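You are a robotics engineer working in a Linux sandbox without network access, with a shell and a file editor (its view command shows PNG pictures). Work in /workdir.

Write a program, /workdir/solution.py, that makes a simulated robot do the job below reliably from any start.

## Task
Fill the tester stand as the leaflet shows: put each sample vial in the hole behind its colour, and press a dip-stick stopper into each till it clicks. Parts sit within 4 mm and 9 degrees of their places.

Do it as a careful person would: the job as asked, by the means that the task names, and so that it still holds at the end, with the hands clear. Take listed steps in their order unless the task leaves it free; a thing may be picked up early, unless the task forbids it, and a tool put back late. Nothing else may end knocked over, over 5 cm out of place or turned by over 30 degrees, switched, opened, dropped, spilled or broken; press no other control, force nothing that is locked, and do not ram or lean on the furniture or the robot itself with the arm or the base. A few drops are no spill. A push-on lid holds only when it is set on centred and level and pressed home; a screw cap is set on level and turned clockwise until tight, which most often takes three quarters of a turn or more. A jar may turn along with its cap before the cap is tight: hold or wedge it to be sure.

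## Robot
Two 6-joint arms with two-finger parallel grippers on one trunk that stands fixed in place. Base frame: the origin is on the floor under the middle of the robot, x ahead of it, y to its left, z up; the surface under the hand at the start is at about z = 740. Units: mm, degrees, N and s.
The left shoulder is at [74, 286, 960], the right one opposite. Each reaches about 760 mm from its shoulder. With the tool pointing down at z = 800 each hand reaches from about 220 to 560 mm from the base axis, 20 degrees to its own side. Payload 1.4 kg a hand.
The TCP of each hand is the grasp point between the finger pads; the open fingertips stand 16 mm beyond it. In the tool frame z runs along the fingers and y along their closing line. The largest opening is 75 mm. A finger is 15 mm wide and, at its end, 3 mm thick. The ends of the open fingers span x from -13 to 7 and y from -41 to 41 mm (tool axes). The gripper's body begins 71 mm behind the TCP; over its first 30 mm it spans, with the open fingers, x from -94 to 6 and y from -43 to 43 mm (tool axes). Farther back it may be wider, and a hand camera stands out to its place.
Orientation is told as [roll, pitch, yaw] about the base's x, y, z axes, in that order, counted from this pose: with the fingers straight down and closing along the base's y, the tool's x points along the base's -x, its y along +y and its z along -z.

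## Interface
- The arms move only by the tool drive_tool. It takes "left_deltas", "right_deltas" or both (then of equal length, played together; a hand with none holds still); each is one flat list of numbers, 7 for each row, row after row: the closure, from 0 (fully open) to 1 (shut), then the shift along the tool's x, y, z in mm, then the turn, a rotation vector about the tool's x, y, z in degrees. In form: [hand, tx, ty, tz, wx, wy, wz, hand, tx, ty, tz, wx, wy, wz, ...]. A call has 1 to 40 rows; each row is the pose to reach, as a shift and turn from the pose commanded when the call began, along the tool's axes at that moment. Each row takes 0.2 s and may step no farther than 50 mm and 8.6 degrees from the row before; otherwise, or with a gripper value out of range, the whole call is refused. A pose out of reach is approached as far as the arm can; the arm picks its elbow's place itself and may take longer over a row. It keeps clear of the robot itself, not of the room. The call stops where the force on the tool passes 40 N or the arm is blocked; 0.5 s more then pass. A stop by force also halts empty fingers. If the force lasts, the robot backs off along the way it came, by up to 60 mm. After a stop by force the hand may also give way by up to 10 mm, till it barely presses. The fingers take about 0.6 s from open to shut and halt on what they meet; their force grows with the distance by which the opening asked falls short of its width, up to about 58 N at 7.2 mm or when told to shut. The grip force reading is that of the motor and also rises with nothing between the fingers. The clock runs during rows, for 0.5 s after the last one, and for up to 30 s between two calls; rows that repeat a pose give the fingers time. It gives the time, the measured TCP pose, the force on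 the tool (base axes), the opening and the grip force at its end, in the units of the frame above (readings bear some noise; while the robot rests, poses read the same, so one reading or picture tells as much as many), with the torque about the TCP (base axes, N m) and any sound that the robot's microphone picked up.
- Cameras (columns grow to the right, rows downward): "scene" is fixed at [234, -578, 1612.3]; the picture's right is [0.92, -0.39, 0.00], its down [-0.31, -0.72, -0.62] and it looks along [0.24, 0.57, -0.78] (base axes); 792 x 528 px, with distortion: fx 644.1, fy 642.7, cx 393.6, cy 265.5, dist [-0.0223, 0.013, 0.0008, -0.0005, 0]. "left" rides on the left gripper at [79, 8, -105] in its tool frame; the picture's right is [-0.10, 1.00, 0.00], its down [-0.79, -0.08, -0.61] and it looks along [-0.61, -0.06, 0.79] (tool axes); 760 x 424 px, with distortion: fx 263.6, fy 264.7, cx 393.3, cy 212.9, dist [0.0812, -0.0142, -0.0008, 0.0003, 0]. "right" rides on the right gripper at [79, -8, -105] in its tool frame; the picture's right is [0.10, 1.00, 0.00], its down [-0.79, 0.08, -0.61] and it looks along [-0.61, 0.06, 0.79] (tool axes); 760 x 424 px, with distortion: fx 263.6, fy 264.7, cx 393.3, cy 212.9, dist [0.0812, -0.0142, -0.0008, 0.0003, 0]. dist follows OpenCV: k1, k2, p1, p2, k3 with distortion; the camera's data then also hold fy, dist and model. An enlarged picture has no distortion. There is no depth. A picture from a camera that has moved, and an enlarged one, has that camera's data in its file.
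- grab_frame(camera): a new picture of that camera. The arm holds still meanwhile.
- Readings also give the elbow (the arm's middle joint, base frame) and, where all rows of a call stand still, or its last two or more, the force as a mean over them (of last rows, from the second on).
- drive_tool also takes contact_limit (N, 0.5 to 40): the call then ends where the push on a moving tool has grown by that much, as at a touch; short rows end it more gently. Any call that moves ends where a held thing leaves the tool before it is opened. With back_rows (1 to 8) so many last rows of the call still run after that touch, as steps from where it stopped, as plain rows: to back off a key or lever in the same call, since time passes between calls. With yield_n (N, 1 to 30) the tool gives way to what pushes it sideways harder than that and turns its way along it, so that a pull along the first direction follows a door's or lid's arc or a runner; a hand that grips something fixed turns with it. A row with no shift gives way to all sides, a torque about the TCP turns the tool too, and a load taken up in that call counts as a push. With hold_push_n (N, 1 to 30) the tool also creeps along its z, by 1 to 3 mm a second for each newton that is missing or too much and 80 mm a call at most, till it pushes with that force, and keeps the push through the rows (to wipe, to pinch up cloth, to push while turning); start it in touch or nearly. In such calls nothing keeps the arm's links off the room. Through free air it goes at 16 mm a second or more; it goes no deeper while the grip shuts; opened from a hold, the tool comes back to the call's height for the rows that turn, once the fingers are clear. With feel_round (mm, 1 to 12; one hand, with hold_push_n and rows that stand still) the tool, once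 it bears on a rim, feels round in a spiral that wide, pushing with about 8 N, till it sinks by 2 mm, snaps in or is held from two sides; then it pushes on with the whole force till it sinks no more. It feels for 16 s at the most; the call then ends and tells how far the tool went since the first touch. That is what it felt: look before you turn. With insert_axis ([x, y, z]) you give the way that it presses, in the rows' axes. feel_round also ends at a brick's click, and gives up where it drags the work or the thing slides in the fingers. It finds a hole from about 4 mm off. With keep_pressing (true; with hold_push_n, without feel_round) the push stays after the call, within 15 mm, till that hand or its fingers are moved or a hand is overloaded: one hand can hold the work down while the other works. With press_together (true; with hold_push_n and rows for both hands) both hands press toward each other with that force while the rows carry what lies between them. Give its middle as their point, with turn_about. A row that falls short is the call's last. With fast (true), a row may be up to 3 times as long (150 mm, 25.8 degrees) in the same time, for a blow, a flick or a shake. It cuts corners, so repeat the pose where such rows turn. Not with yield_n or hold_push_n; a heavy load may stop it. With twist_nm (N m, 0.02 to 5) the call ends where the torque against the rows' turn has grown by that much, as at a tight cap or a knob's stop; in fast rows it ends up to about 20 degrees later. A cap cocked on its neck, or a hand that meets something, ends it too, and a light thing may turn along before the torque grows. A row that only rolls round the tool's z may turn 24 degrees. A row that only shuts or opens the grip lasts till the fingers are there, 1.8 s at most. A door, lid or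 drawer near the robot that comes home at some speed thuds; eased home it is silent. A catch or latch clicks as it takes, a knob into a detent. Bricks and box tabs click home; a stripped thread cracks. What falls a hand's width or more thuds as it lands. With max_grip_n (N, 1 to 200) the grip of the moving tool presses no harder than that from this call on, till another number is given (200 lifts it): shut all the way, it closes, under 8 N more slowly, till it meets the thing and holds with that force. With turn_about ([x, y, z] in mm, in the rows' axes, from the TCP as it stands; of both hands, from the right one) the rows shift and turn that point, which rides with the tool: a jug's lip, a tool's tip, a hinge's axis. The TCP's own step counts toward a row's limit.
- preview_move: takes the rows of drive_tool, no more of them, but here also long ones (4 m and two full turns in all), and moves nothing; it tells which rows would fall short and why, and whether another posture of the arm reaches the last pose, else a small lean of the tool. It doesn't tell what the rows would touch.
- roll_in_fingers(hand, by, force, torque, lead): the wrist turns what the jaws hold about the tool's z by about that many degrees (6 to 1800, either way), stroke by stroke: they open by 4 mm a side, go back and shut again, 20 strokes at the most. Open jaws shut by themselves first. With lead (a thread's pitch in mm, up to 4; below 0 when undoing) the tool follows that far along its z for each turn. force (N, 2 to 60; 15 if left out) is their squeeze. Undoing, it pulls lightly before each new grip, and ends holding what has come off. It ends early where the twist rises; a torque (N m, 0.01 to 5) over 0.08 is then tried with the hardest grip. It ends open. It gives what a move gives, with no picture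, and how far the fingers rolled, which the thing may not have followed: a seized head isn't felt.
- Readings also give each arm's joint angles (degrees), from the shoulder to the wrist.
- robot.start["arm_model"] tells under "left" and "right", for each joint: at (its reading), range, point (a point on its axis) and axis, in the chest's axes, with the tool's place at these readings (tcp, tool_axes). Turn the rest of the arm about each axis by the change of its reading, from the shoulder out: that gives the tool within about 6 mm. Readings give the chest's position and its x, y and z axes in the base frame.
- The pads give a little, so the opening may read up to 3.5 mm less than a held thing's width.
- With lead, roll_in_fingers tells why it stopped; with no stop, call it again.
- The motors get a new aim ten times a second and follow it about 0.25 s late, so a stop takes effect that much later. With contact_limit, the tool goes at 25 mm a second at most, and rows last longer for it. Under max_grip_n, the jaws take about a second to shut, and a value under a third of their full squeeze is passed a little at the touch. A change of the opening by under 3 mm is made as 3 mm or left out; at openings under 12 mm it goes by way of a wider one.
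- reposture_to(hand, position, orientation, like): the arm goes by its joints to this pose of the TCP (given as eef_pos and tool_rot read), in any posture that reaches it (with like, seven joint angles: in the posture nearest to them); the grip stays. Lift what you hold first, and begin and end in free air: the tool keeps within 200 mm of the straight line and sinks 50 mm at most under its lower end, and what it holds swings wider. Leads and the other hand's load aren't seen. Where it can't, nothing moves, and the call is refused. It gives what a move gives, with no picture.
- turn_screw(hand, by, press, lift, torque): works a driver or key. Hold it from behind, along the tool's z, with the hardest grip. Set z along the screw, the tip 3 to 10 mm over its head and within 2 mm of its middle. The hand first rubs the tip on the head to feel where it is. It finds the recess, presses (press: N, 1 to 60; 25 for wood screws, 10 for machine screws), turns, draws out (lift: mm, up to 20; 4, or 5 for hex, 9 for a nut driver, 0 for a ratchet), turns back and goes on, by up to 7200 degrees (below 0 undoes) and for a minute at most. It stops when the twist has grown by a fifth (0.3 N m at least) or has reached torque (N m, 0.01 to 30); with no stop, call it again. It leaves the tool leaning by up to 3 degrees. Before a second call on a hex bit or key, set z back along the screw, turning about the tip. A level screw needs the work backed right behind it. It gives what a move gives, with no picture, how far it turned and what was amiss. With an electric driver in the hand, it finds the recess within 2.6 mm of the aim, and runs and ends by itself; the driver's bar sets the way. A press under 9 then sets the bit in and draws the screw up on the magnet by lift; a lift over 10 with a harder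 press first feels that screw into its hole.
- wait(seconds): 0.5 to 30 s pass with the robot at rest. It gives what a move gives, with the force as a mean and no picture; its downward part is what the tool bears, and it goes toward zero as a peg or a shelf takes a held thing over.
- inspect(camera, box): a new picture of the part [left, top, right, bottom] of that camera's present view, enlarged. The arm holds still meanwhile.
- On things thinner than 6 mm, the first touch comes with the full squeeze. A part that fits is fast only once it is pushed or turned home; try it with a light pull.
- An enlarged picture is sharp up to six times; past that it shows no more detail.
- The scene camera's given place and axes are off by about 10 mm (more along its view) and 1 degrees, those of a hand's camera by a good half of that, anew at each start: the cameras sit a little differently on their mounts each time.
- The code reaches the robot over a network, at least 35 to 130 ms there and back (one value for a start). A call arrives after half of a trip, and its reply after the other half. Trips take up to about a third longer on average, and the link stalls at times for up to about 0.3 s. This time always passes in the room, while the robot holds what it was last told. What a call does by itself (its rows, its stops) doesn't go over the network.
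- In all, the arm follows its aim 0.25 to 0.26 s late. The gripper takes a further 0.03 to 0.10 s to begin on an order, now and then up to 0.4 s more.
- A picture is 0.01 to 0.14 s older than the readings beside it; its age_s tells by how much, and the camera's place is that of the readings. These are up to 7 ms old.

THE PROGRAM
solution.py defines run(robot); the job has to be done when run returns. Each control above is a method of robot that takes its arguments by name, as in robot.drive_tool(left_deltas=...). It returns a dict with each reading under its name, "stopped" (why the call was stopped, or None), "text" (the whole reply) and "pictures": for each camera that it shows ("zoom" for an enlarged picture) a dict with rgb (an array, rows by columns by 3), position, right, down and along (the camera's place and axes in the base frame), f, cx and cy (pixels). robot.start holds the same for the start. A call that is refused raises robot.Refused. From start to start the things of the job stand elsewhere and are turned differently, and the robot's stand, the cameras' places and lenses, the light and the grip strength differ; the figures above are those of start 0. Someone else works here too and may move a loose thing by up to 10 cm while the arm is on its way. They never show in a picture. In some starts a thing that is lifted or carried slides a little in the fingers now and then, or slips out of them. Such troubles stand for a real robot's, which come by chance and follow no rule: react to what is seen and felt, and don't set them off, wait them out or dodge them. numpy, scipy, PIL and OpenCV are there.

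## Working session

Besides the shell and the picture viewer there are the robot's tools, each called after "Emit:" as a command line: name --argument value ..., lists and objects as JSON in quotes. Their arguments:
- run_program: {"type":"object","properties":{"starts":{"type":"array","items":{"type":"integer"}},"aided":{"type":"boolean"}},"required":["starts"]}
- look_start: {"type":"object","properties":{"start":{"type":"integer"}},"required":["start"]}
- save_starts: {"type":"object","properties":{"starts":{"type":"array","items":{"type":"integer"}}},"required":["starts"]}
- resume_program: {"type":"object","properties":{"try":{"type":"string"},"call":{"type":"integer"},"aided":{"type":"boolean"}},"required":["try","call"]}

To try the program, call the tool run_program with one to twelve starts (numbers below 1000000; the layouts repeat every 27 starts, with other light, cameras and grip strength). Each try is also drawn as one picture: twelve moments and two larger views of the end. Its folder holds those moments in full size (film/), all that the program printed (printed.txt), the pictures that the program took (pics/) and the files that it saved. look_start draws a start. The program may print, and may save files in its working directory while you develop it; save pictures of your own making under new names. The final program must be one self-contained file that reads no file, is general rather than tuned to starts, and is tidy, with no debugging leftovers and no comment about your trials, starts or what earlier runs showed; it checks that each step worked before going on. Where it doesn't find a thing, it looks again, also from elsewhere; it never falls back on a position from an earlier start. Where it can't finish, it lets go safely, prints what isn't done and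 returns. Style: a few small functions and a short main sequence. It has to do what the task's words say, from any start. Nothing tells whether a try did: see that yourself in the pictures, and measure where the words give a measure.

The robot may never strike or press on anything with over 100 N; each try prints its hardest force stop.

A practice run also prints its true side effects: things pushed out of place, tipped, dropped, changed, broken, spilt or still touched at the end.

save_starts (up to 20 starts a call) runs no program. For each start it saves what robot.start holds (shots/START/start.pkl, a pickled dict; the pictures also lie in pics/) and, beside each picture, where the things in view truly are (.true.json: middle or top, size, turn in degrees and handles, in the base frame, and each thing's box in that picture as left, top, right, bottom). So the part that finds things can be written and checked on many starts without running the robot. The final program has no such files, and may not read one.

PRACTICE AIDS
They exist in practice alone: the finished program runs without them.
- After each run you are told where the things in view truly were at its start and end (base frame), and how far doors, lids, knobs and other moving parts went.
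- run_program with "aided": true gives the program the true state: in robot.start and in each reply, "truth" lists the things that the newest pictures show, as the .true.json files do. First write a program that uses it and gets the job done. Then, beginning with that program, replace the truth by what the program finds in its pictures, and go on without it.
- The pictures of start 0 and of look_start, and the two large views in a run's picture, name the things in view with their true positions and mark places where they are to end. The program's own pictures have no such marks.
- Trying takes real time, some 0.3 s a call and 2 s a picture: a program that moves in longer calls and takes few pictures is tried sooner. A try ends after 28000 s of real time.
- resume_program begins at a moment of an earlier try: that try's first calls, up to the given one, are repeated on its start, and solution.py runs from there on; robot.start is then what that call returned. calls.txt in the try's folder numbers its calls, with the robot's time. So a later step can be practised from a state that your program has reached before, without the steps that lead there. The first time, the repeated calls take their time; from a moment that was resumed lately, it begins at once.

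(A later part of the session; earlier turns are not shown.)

View /workdir/tmp/m0.png

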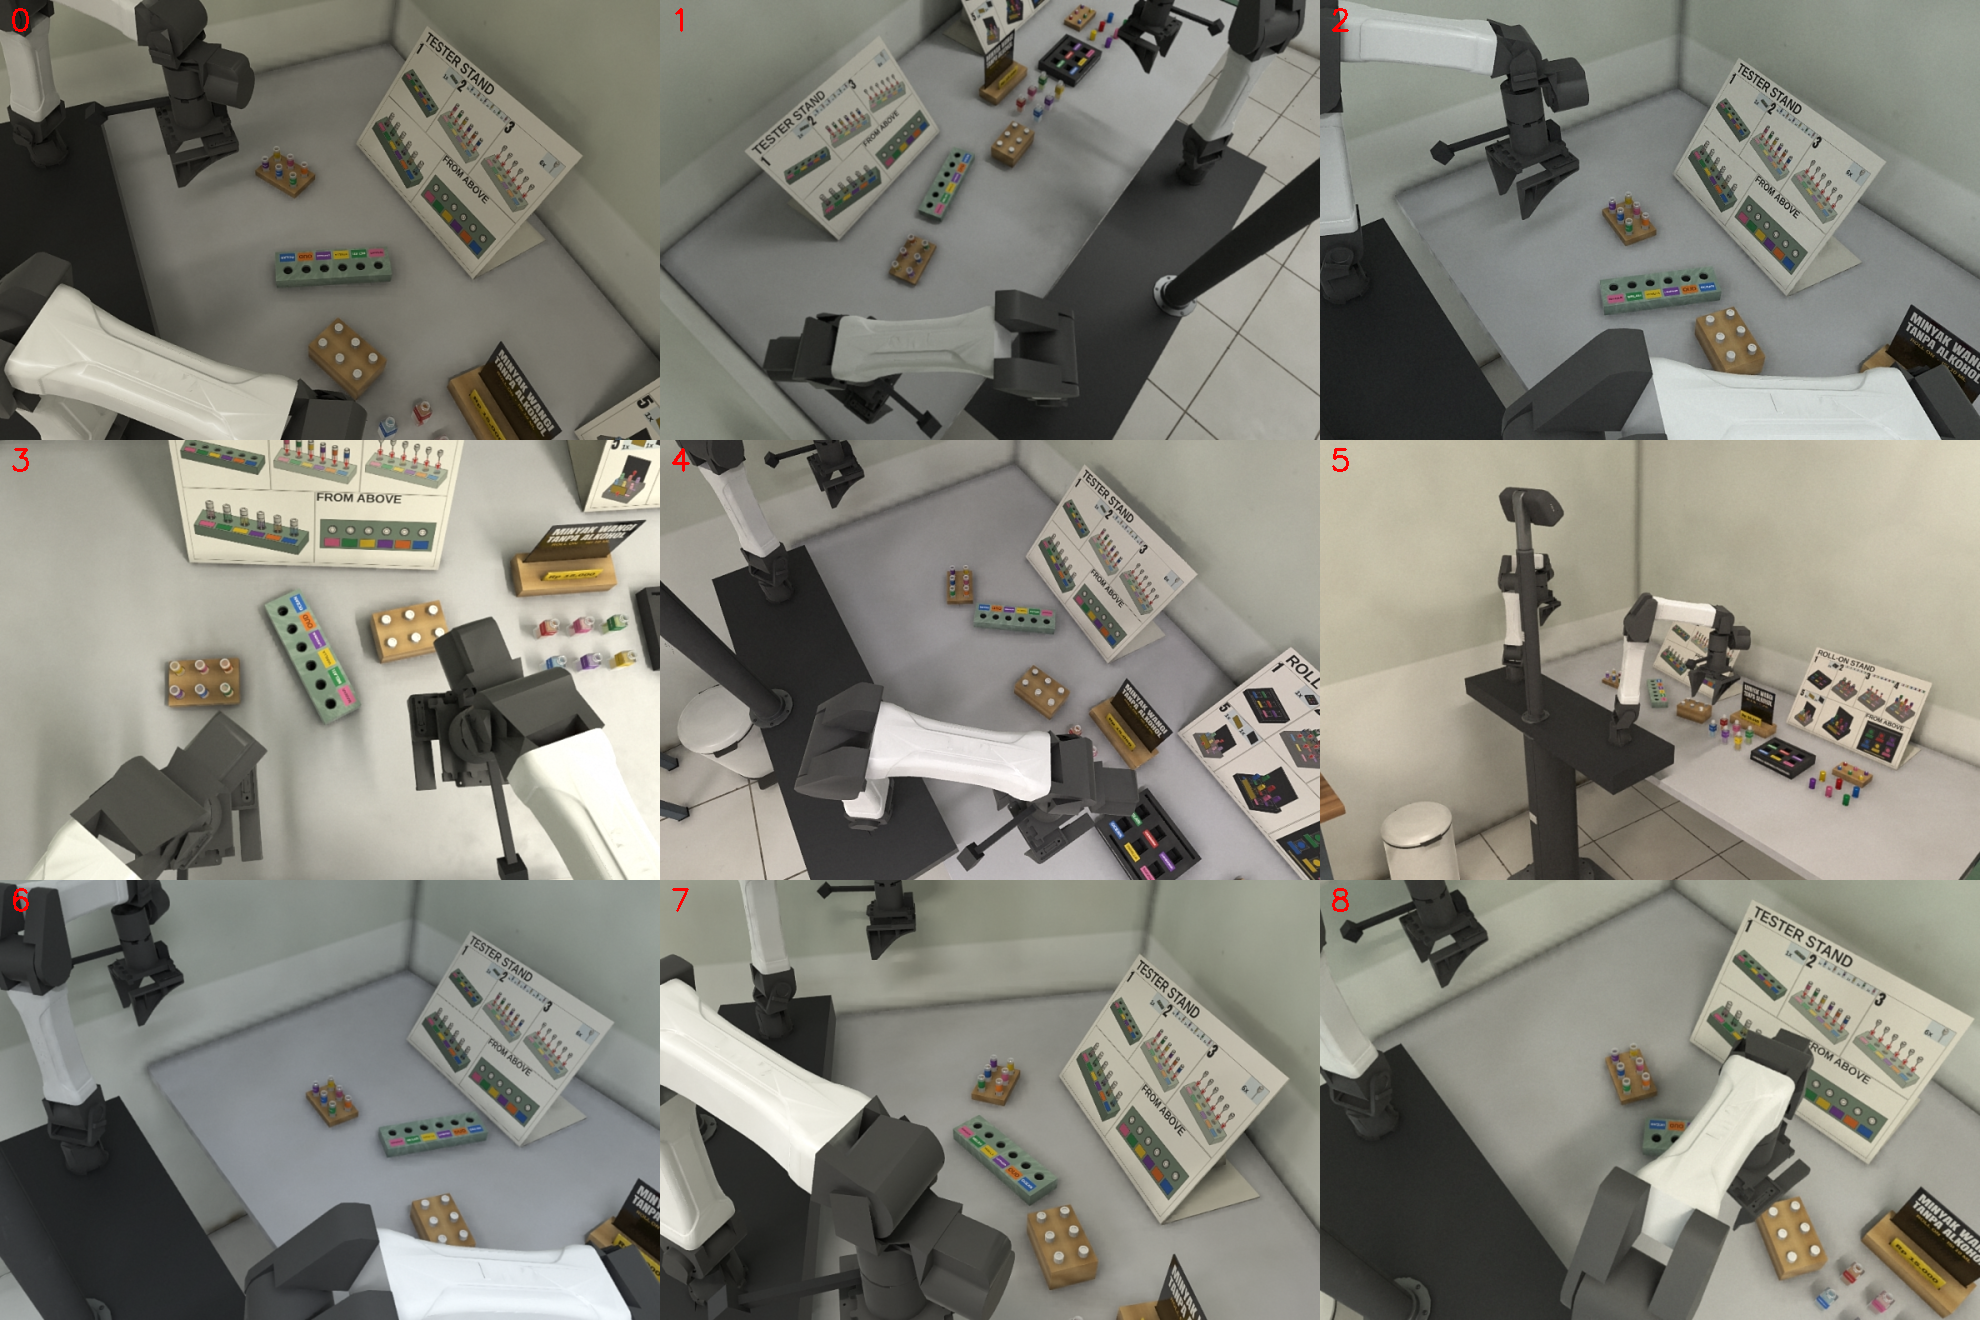

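View /workdir/tmp/m1.png

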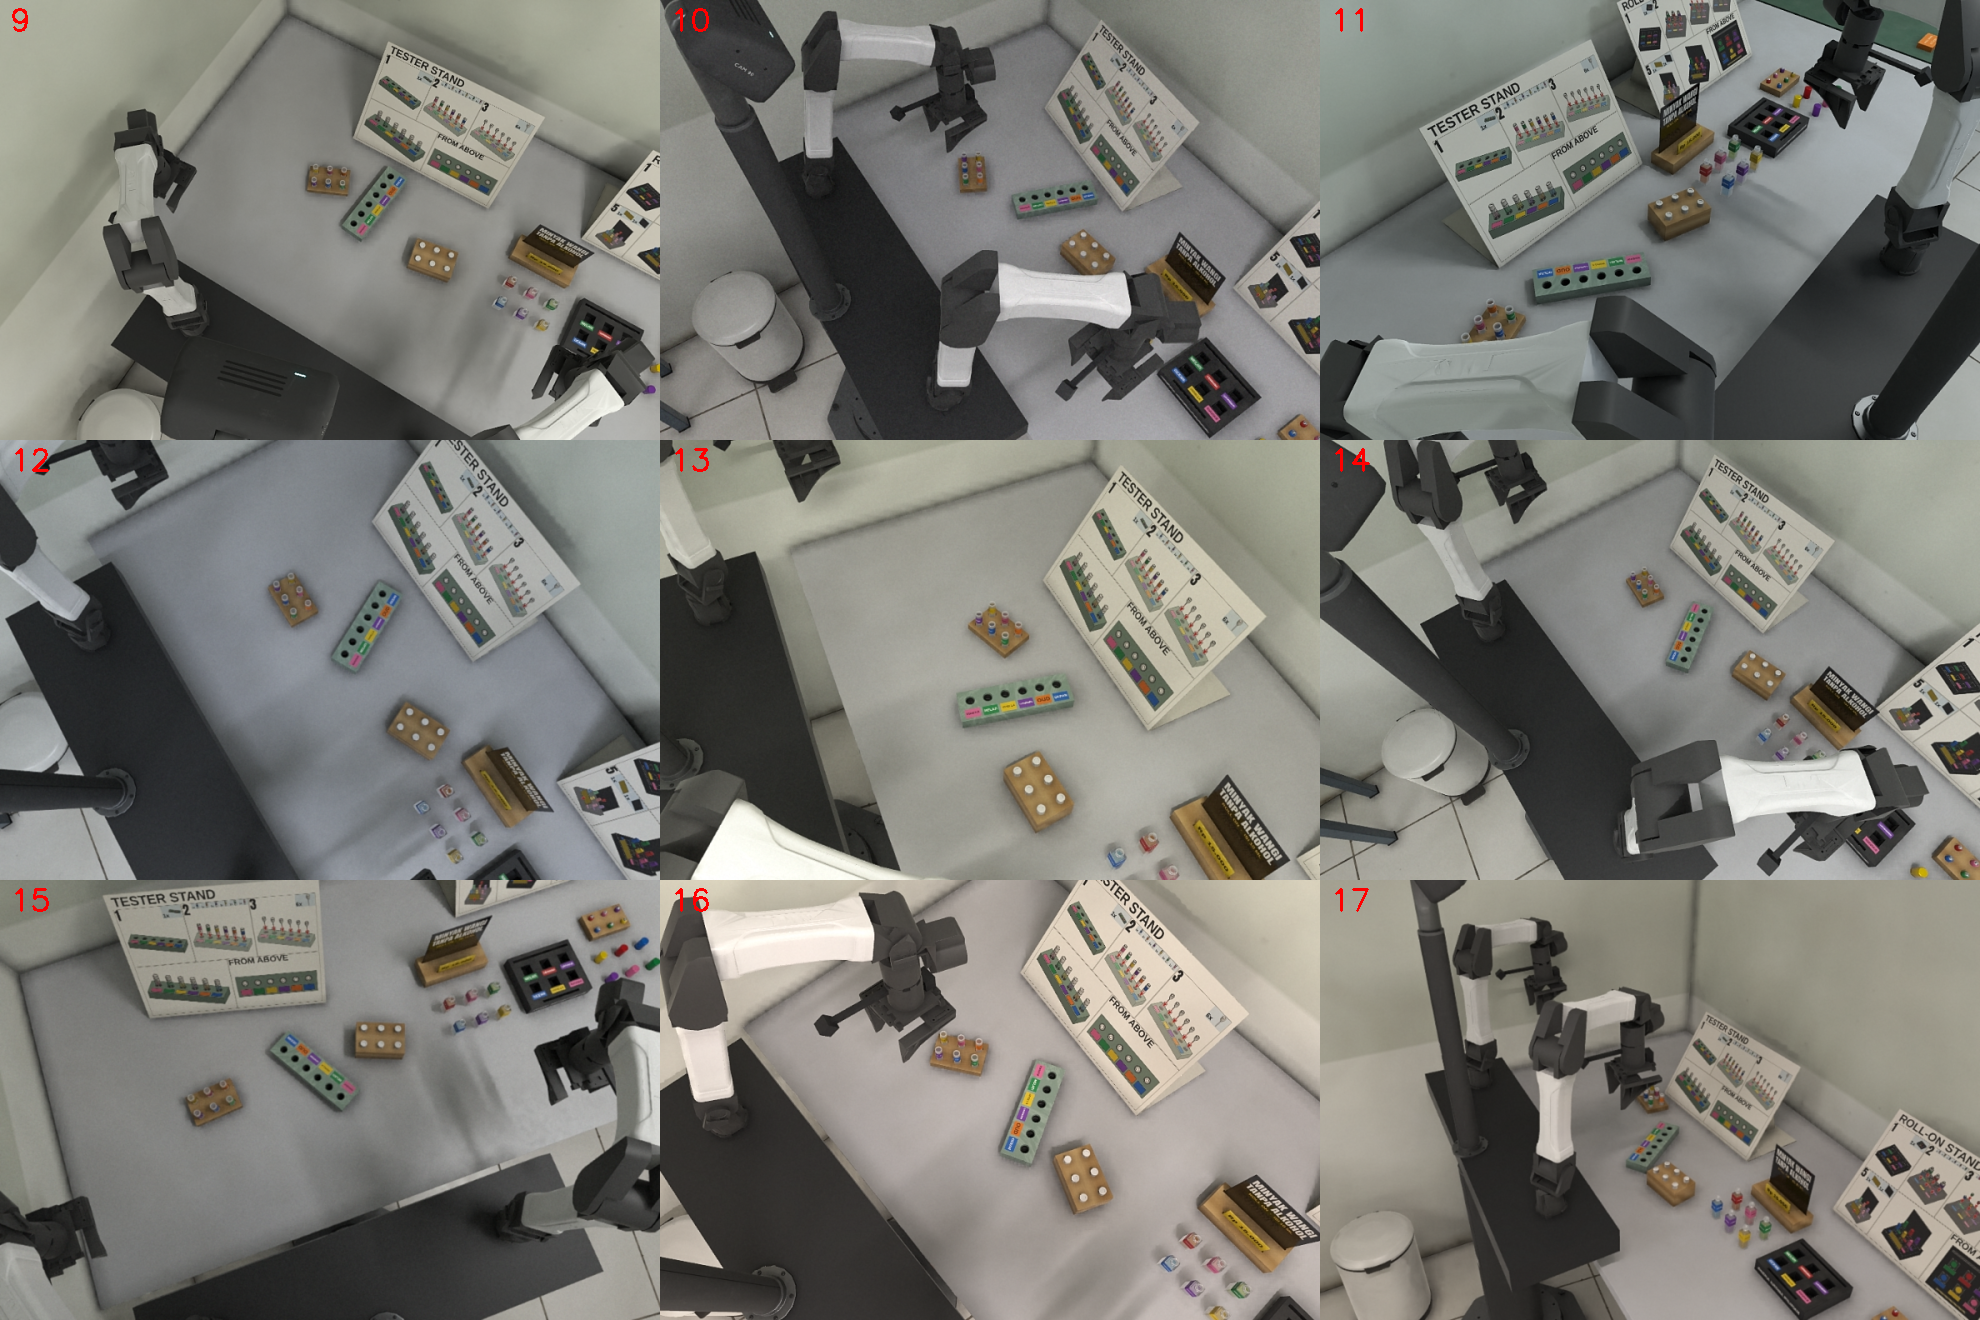

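View /workdir/tmp/m2.png

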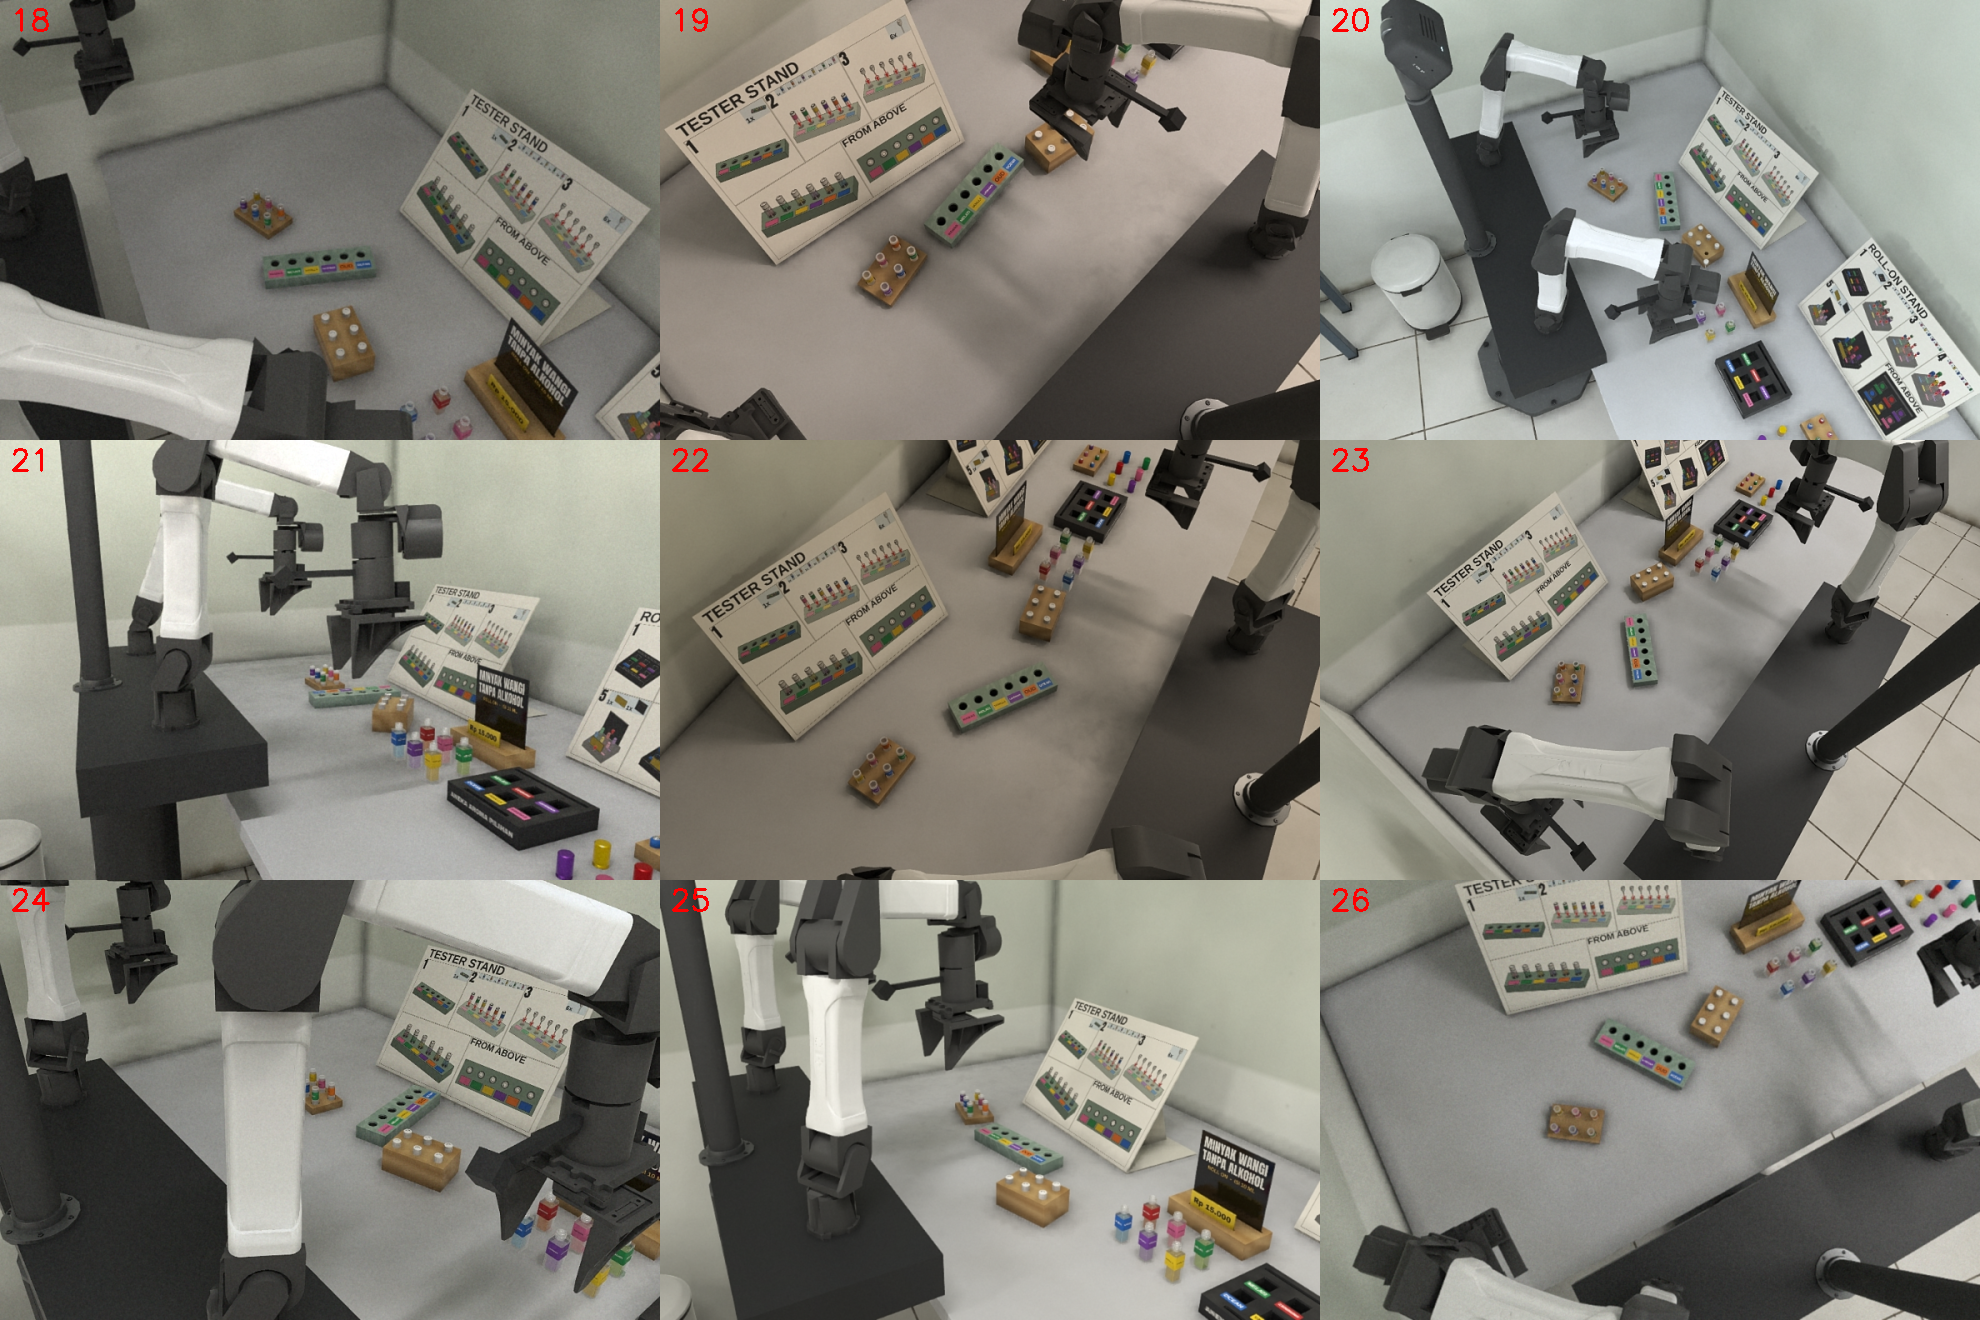

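```bash
cd /workdir; python3 - <<'E'
import json,glob
seen={}
for f in sorted(glob.glob('shots/*/pics/*.true.json')):
    for t in json.load(open(f))['things']:
        seen.setdefault(t['name'],[]).append((f,t))
for k,v in seen.items(): print(k,len(v),v[0][0][:9],{a:b for a,b in v[0][1].items() if a not in('name','box')})
E
cat > solution.py <<'E'
import numpy as np
def run(robot):
    print([m for m in dir(robot) if not m.startswith('_')])
    for box in ([200,0,560,165],[190,240,300,335],[300,170,440,350],[430,175,550,275]):
        r=robot.inspect(camera="scene",box=box)
        print(r['text'], r.keys(), {k:(v if k!='rgb' else v.shape) for k,v in r['pictures']['zoom'].items()})
    r=robot.drive_tool(left_deltas=[0,0,0,10,0,0,0])
    print(r['text'], r.keys(), r['pictures'].keys())
    r=robot.preview_move(left_deltas=[0,-400,0,150,0,0,0])
    print(r['text'], r.keys())
    r=robot.grab_frame(camera='left')
    print(r['text'], r.keys())
    print(r.get('truth'))
E
```

```text
marble tester stand 90 shots/0/p {'centre': [492.0, -86.0, 753.0], 'size': [216.0, 64.0, 26.0], 'yaw': 161.0, 'tilt': 0, 'foot_top_z': [740.0, 766.0]}
pink sample vial 90 shots/0/p {'centre': [511.0, 185.0, 768.0], 'size': [14.0, 14.0, 46.0], 'yaw': -60.0, 'tilt': 0, 'foot_top_z': [745.0, 791.0]}
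green sample vial 90 shots/0/p {'centre': [497.0, 133.0, 768.0], 'size': [14.0, 14.0, 46.0], 'yaw': -60.0, 'tilt': 0, 'foot_top_z': [745.0, 791.0]}
yellow sample vial 90 shots/0/p {'centre': [492.0, 218.0, 768.0], 'size': [14.0, 14.0, 46.0], 'yaw': -60.0, 'tilt': 0, 'foot_top_z': [745.0, 791.0]}
purple sample vial 84 shots/0/p {'centre': [459.0, 199.0, 768.0], 'size': [14.0, 14.0, 46.0], 'yaw': -60.0, 'tilt': 0, 'foot_top_z': [745.0, 791.0]}
orange sample vial 90 shots/0/p {'centre': [530.0, 152.0, 768.0], 'size': [14.0, 14.0, 46.0], 'yaw': -60.0, 'tilt': 0, 'foot_top_z': [745.0, 791.0]}
blue sample vial 90 shots/0/p {'centre': [478.0, 166.0, 768.0], 'size': [14.0, 14.0, 46.0], 'yaw': -60.0, 'tilt': 0, 'foot_top_z': [745.0, 791.0]}
dip-stick stopper 540 shots/0/p {'centre': [404.0, -239.0, 772.0], 'size': [14.0, 14.0, 49.0], 'yaw': -67.0, 'tilt': 0, 'foot_top_z': [748.0, 797.0]}
purple roll-on bottle 72 shots/0/p {'centre': [445.0, -454.0, 773.0], 'size': [20.0, 20.0, 67.0], 'yaw': -90.0, 'tilt': 0, 'foot_top_z': [740.0, 807.0]}
yellow roll-on bottle 72 shots/0/p {'centre': [445.0, -510.0, 773.0], 'size': [20.0, 20.0, 67.0], 'yaw': -90.0, 'tilt': 0, 'foot_top_z': [740.0, 807.0]}
blue roll-on bottle 72 shots/0/p {'centre': [445.0, -398.0, 773.0], 'size': [20.0, 20.0, 67.0], 'yaw': -90.0, 'tilt': 0, 'foot_top_z': [740.0, 807.0]}
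vial block 21 shots/10/ {'centre': [435.0, 212.0, 748.0], 'size': [110.0, 72.0, 16.0], 'yaw': -118.0, 'tilt': 0, 'foot_top_z': [740.0, 756.0]}
green roll-on bottle 9 shots/11/ {'centre': [505.0, -460.0, 773.0], 'size': [20.0, 20.0, 67.0], 'yaw': -90.0, 'tilt': 0, 'foot_top_z': [740.0, 807.0]}
stopper block 18 shots/17/ {'centre': [395.0, -260.0, 763.0], 'size': [110.0, 72.0, 46.0], 'yaw': -80.0, 'tilt': 0, 'foot_top_z': [740.0, 786.0]}
red roll-on bottle 12 shots/17/ {'centre': [505.0, -398.0, 773.0], 'size': [20.0, 20.0, 67.0], 'yaw': -90.0, 'tilt': 0, 'foot_top_z': [740.0, 807.0]}
```

Emit:
run_program --starts '[3]' --aided true

```text
start 3: the program ran to its end; ended at 2 s after 7 calls; force stops 0; side effects: none; picture: runs/003_start3/film.png
truly, at the start (base frame, mm): marble tester stand middle [545.0, -69.0, 753.0], turned 22.0 degrees; pink sample vial middle [534.0, 103.0, 768.0], turned -92.0 degrees; green sample vial middle [495.0, 66.0, 768.0], turned -92.0 degrees; yellow sample vial middle [535.0, 141.0, 768.0], turned -92.0 degrees; purple sample vial middle [497.0, 142.0, 768.0], turned -92.0 degrees; orange sample vial middle [533.0, 65.0, 768.0], turned -92.0 degrees; blue sample vial middle [496.0, 104.0, 768.0], turned -92.0 degrees; dip-stick stopper middle [545.0, -193.0, 772.0], turned -82.0 degrees; dip-stick stopper middle [550.0, -231.0, 772.0], turned -82.0 degrees; dip-stick stopper middle [555.0, -269.0, 772.0], turned -82.0 degrees; dip-stick stopper middle [583.0, -188.0, 772.0], turned -82.0 degrees; dip-stick stopper middle [588.0, -226.0, 772.0], turned -82.0 degrees; dip-stick stopper middle [593.0, -263.0, 772.0], turned -82.0 degrees; stopper block middle [569.0, -228.0, 763.0], turned -82.0 degrees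; vial block middle [515.0, 103.0, 748.0], turned -92.0 degrees; blue roll-on bottle middle [495.0, -448.0, 773.0], turned -90.0 degrees
truly, at the end (base frame, mm): marble tester stand middle [545.0, -69.0, 753.0], turned 22.0 degrees; pink sample vial middle [534.0, 103.0, 768.0], turned -92.0 degrees; green sample vial middle [495.0, 66.0, 768.0], turned -92.0 degrees; yellow sample vial middle [535.0, 141.0, 768.0], turned -92.0 degrees; purple sample vial middle [497.0, 142.0, 768.0], turned -92.0 degrees; orange sample vial middle [533.0, 65.0, 768.0], turned -92.0 degrees; blue sample vial middle [496.0, 104.0, 768.0], turned -92.0 degrees; dip-stick stopper middle [545.0, -193.0, 772.0], turned -82.0 degrees; dip-stick stopper middle [550.0, -231.0, 772.0], turned -82.0 degrees; dip-stick stopper middle [555.0, -269.0, 772.0], turned -82.0 degrees; dip-stick stopper middle [583.0, -188.0, 772.0], turned -82.0 degrees; dip-stick stopper middle [588.0, -226.0, 772.0], turned -82.0 degrees; dip-stick stopper middle [593.0, -263.0, 772.0], turned -82.0 degrees; stopper block middle [569.0, -228.0, 763.0], turned -82.0 degrees; vial block middle [515.0, 103.0, 748.0], turned -92.0 degrees; blue roll-on bottle middle [495.0, -448.0, 773.0], turned -90.0 degrees
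_keys(['stopped', 'text', 'left hand would fall short', 'truth', 'pictures'])
taken dict_keys(['stopped', 'text', 'taken', 'truth', 'pictures'])
[{'name': 'marble tester stand', 'centre': [545.0, -69.0, 753.0], 'size': [216.0, 64.0, 26.0], 'yaw': 22.0, 'tilt': 0, 'foot_top_z': [740.0, 766.0]}, {'name': 'pink sample vial', 'centre': [534.0, 103.0, 768.0], 'size': [14.0, 14.0, 46.0], 'yaw': -92.0, 'tilt': 0, 'foot_top_z': [745.0, 791.0]}, {'name': 'green sample vial', 'centre': [495.0, 66.0, 768.0], 'size': [14.0, 14.0, 46.0], 'yaw': -92.0, 'tilt': 0, 'foot_top_z': [745.0, 791.0]}, {'name': 'yellow sample vial', 'centre': [535.0, 141.0, 768.0], 'size': [14.0, 14.0, 46.0], 'yaw': -92.0, 'tilt': 0, 'foot_top_z': [745.0, 791.0]}, {'name': 'purple sample vial', 'centre': [497.0, 142.0, 768.0], 'size': [14.0, 14.0, 46.0], 'yaw': -92.0, 'tilt': 0, 'foot_top_z': [745.0, 791.0]}, {'name': 'orange sample vial', 'centre': [533.0, 65.0, 768.0], 'size': [14.0, 14.0, 46.0], 'yaw': -92.0, 'tilt': 0, 'foot_top_z': [745.0, 791.0]}, {'name': 'blue sample vial', 'centre': [496.0, 104.0, 768.0], 'size': [14.0, 14.0, 46.0], 'yaw': -92.0, 'tilt': 0, 'foot_top_z': [745.0, 791.0]}, {'name': 'dip-stick stopper', 'centre': [545.0, -193.0, 772.0], 'size': [14.0, 14.0, 49.0], 'yaw': -82.0, 'tilt': 0, 'foot_top_z': [748.0, 797.0]}, {'name': 'dip-stick stopper', 'centre': [550.0, -231.0, 772.0], 'size': [14.0, 14.0, 49.0], 'yaw': -82.0, 'tilt': 0, 'foot_top_z': [748.0, 797.0]}, {'name': 'dip-stick stopper', 'centre': [555.0, -269.0, 772.0], 'size': [14.0, 14.0, 49.0], 'yaw': -82.0, 'tilt': 0, 'foot_top_z': [748.0, 797.0]}, {'name': 'dip-stick stopper', 'centre': [583.0, -188.0, 772.0], 'size': [14.0, 14.0, 49.0], 'yaw': -82.0, 'tilt': 0, 'foot_top_z': [748.0, 797.0]}, {'name': 'dip-stick stopper', 'centre':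 [588.0, -226.0, 772.0], 'size': [14.0, 14.0, 49.0], 'yaw': -82.0, 'tilt': 0, 'foot_top_z': [748.0, 797.0]}, {'name': 'dip-stick stopper', 'centre': [593.0, -263.0, 772.0], 'size': [14.0, 14.0, 49.0], 'yaw': -82.0, 'tilt': 0, 'foot_top_z': [748.0, 797.0]}, {'name': 'stopper block', 'centre': [569.0, -228.0, 763.0], 'size': [110.0, 72.0, 46.0], 'yaw': -82.0, 'tilt': 0, 'foot_top_z': [740.0, 786.0]}, {'name': 'vial block', 'centre': [515.0, 103.0, 748.0], 'size': [110.0, 72.0, 16.0], 'yaw': -92.0, 'tilt': 0, 'foot_top_z': [740.0, 756.0]}, {'name': 'blue roll-on bottle', 'centre': [495.0, -448.0, 773.0], 'size': [20.0, 20.0, 67.0], 'yaw': -90.0, 'tilt': 0, 'foot_top_z': [740.0, 807.0]}]
```

```bash
cd /workdir; ls -R runs/003_start3; head -c 5000 runs/003_start3/printed.txt; cat runs/003_start3/calls.txt
```

```text
runs/003_start3:
calls.txt
film
film.png
pics
printed.txt
solution.py

runs/003_start3/film:
00_0s.png
01_0s.png
02_0s.png
03_0s.png
04_0s.png
05_0s.png
06_2s.png
07_2s.png
08_2s.png
09_2s.png
10_2s.png
11_2s.png

runs/003_start3/pics:
000_left.json
000_left.png
000_right.json
000_right.png
000_scene.json
000_scene.png
001_zoom.json
001_zoom.png
002_zoom.json
002_zoom.png
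003_zoom.json
003_zoom.png
004_zoom.json
004_zoom.png
007_left.json
007_left.png
['Refused', 'start']
2.19 times; it has an f, cx and cy of its own dict_keys(['stopped', 'text', '2.19 times; it has an f, cx and cy of its own', 'truth', 'pictures']) {'position': array([ 296.7,  -44.8, 1646.4]), 'right': array([-0.0806, -0.9968,  0.    ]), 'down': array([-0.9605,  0.0776, -0.2673]), 'along': array([ 0.2665, -0.0215, -0.9636]), 'f': 1505.0, 'cx': 425.6, 'cy': 591.5, 'age_s': 0.091, 'rgb': (524, 792, 3)}
5.49 times; it has an f, cx and cy of its own dict_keys(['stopped', 'text', '5.49 times; it has an f, cx and cy of its own', 'truth', 'pictures']) {'position': array([ 296.7,  -44.8, 1646.4]), 'right': array([-0.0806, -0.9968,  0.    ]), 'down': array([-0.9605,  0.0776, -0.2673]), 'along': array([ 0.2665, -0.0215, -0.9636]), 'f': 3777.2, 'cx': 1213.2, 'cy': 140.7, 'age_s': 0.084, 'rgb': (524, 792, 3)}
2.90 times; it has an f, cx and cy of its own dict_keys(['stopped', 'text', '2.90 times; it has an f, cx and cy of its own', 'truth', 'pictures']) {'position': array([ 296.7,  -44.8, 1646.4]), 'right': array([-0.0806, -0.9968,  0.    ]), 'down': array([-0.9605,  0.0776, -0.2673]), 'along': array([ 0.2665, -0.0215, -0.9636]), 'f': 1994.6, 'cx': 464.4, 'cy': 277.9, 'age_s': 0.111, 'rgb': (524, 792, 3)}
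5.21 times; it has an f, cx and cy of its own dict_keys(['stopped', 'text', '5.21 times; it has an f, cx and cy of its own', 'truth', 'pictures']) {'position': array([ 296.7,  -44.8, 1646.4]), 'right': array([-0.0806, -0.9968,  0.    ]), 'down': array([-0.9605,  0.0776, -0.2673]), 'along': array([ 0.2665, -0.0215, -0.9636]), 'f': 3582.1, 'cx': -107.2, 'cy': 473.8, 'age_s': 0.104, 'rgb': (524, 792, 3)}
clock: 1.5
left_eef_pos: [265.5, 61.4, 956.3]
left_tool_rot: [-0.8, -0.1, -0.2]
left_force: [1.5, -1.6, 2.2]
left_torque: [0.05, 0.07, 0.02]
left_width: 75.0
left_grip_force: 0.0
left_joint angles: [43.5, 15.6, 0.0, 92.1, 71.6, 89.5, 43.3]
left_elbow: [125.8, 237.0, 1214.0]
right_eef_pos: [322.5, -228.1, 963.8]
right_tool_rot: [0.4, -0.1, -0.1]
right_force: [0.5, -0.5, 1.2]
right_torque: [-0.01, 0.04, 0.0]
right_width: 75.0
right_grip_force: 0.1
right_joint angles: [13.0, 9.2, 0.0, 98.3, 72.3, 89.6, 13.1]
right_elbow: [120.0, -285.8, 1220.9]
left joints allow a turn about the tool's z of: [170.0, -70.0]
chest position: [-0.2, -0.1, 960.0]
chest axes: [[1.0, 0.0, 0.0], [0.0, 1.0, 0.0], [0.0, 0.0, 1.0]] dict_keys(['stopped', 'text', 'clock', 'left_eef_pos', 'left_tool_rot', 'left_force', 'left_torque', 'left_width', 'left_grip_force', 'left_joint angles', 'left_elbow', 'right_eef_pos', 'right_tool_rot', 'right_force', 'right_torque', 'right_width', 'right_grip_force', 'right_joint angles', 'right_elbow', "left joints allow a turn about the tool's z of", 'chest position', 'chest axes', 'truth', 'pictures']) dict_keys([])
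left hand would fall short: row 1 (row 1: joint 4 at its end (1 is at the shoulder); short by 213.0 mm and 0.0 degrees; no clear posture reaches the last pose from here) dict_keys(['stopped', 'text', 'left hand would fall short', 'truth', 'pictures'])
taken dict_keys(['stopped', 'text', 'taken', 'truth', 'pictures'])
[{'name': 'marble tester stand', 'centre': [545.0, -69.0, 753.0], 'size': [216.0, 64.0, 26.0], 'yaw': 22.0, 'tilt': 0, 'foot_top_z': [740.0, 766.0]}, {'name': 'pink sample vial', 'centre': [534.0, 103.0, 768.0], 'size': [14.0, 14.0, 46.0], 'yaw': -92.0, 'tilt': 0, 'foot_top_z': [745.0, 791.0]}, {'name': 'green sample vial', 'centre': [495.0, 66.0, 768.0], 'size': [14.0, 14.0, 46.0], 'yaw': -92.0, 'tilt': 0, 'foot_top_z': [745.0, 791.0]}, {'name': 'yellow sample vial', 'centre': [535.0, 141.0, 768.0], 'size': [14.0, 14.0, 46.0], 'yaw': -92.0, 'tilt': 0, 'foot_top_z': [745.0, 791.0]}, {'name': 'purple sample vial', 'centre': [497.0, 142.0, 768.0], 'size': [14.0, 14.0, 46.0], 'yaw': -92.0, 'tilt': 0, 'foot_top_z': [745.0, 791.0]}, {'name': 'orange sample vial', 'centre': [533.0, 65.0, 768.0], 'size': [14.0, 14.0, 46.0], 'yaw': -92.0, 'tilt': 0, 'foot_top_z': [745.0, 791.0]}, {'name': 'blue sample vial', 'centre': [496.0, 104.0, 768.0], 'size': [14.0, 14.0, 46.0], 'yaw': -92.0, 'tilt': 0, 'foot_top_z': [745.0, 791.0]}, {'name': 'dip-stick stopper', 'centre': [545.0, -193.0, 772.0], 'size': [14.0, 14.0, 49.0], 'yaw': -82.0, 'tilt': 0, 'foot_top_z': [748.0, 797.0]}, {'name': 'dip-stick stopper', 'centre': [550.0, -231.0, 772.0], 'size': [14.0, 14.0, 49.0], 'yaw': -82.0, 'tilt': 0, 'foot_top_z': [748.0, 797.0]}, {'name': 'dip-stick stopper', 'centre': [555.0, -269.0, 772.0], 'size': [14.0, 14.0, 49.0], 'yaw': -82.0, 'tilt': 0, 'foot_top_z': [748.0, 797.0]}, {'name':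 'dip-stick stopper', 'centre': [583.0, -188.0, 772.0], 'size': [14.0, 14.0, 49.0], 'yaw': -82.0, 'tilt': 0, 'foot_top_z': [748.0, 797.0]}, {'name': 'dip-stick stopper', 'centre': [588.0, -226.0, 772.0], 'size': [14.0, 14.0, 49.0], 'yaw': -82.0, 'tilt': 0, 'foot_top_z': [748.0, 797.0]}, {'name': 'dip-stick stopper', 'centre': [593.0, -263.0, 772.0], 'size': [14.0, 14.0, 49.0], 'yaw': -82.0, 'tilt': 0, 'foot_top_z': [7481 0.1 s inspect
2 0.3 s inspect
3 0.4 s inspect
4 0.6 s inspect
5 1.5 s drive_tool
6 1.7 s preview_move
7 1.8 s grab_frame
```

```bash
cd /workdir; cat > tmp/mm.py <<'E'
import sys,cv2,numpy as np
out=sys.argv[1]; cols=int(sys.argv[2]); w=int(sys.argv[3]); fs=sys.argv[4:]
ims=[]
for f in fs:
    im=cv2.imread(f); s=w/im.shape[1]; im=cv2.resize(im,None,fx=s,fy=s,interpolation=cv2.INTER_AREA)
    cv2.putText(im,f.split('/')[-1][:-4],(4,14),0,.5,(0,0,255),1); ims.append(im)
h=max(i.shape[0] for i in ims)
ims=[np.pad(i,((0,h-i.shape[0]),(0,w-i.shape[1]),(0,0))) for i in ims]
while len(ims)%cols: ims.append(ims[0]*0)
cv2.imwrite(out,np.vstack([np.hstack(ims[i:i+cols]) for i in range(0,len(ims),cols)]))
E
python3 tmp/mm.py tmp/a.png 2 792 runs/003_start3/pics/00[1-4]_zoom.png
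```

```text
(no output)
```

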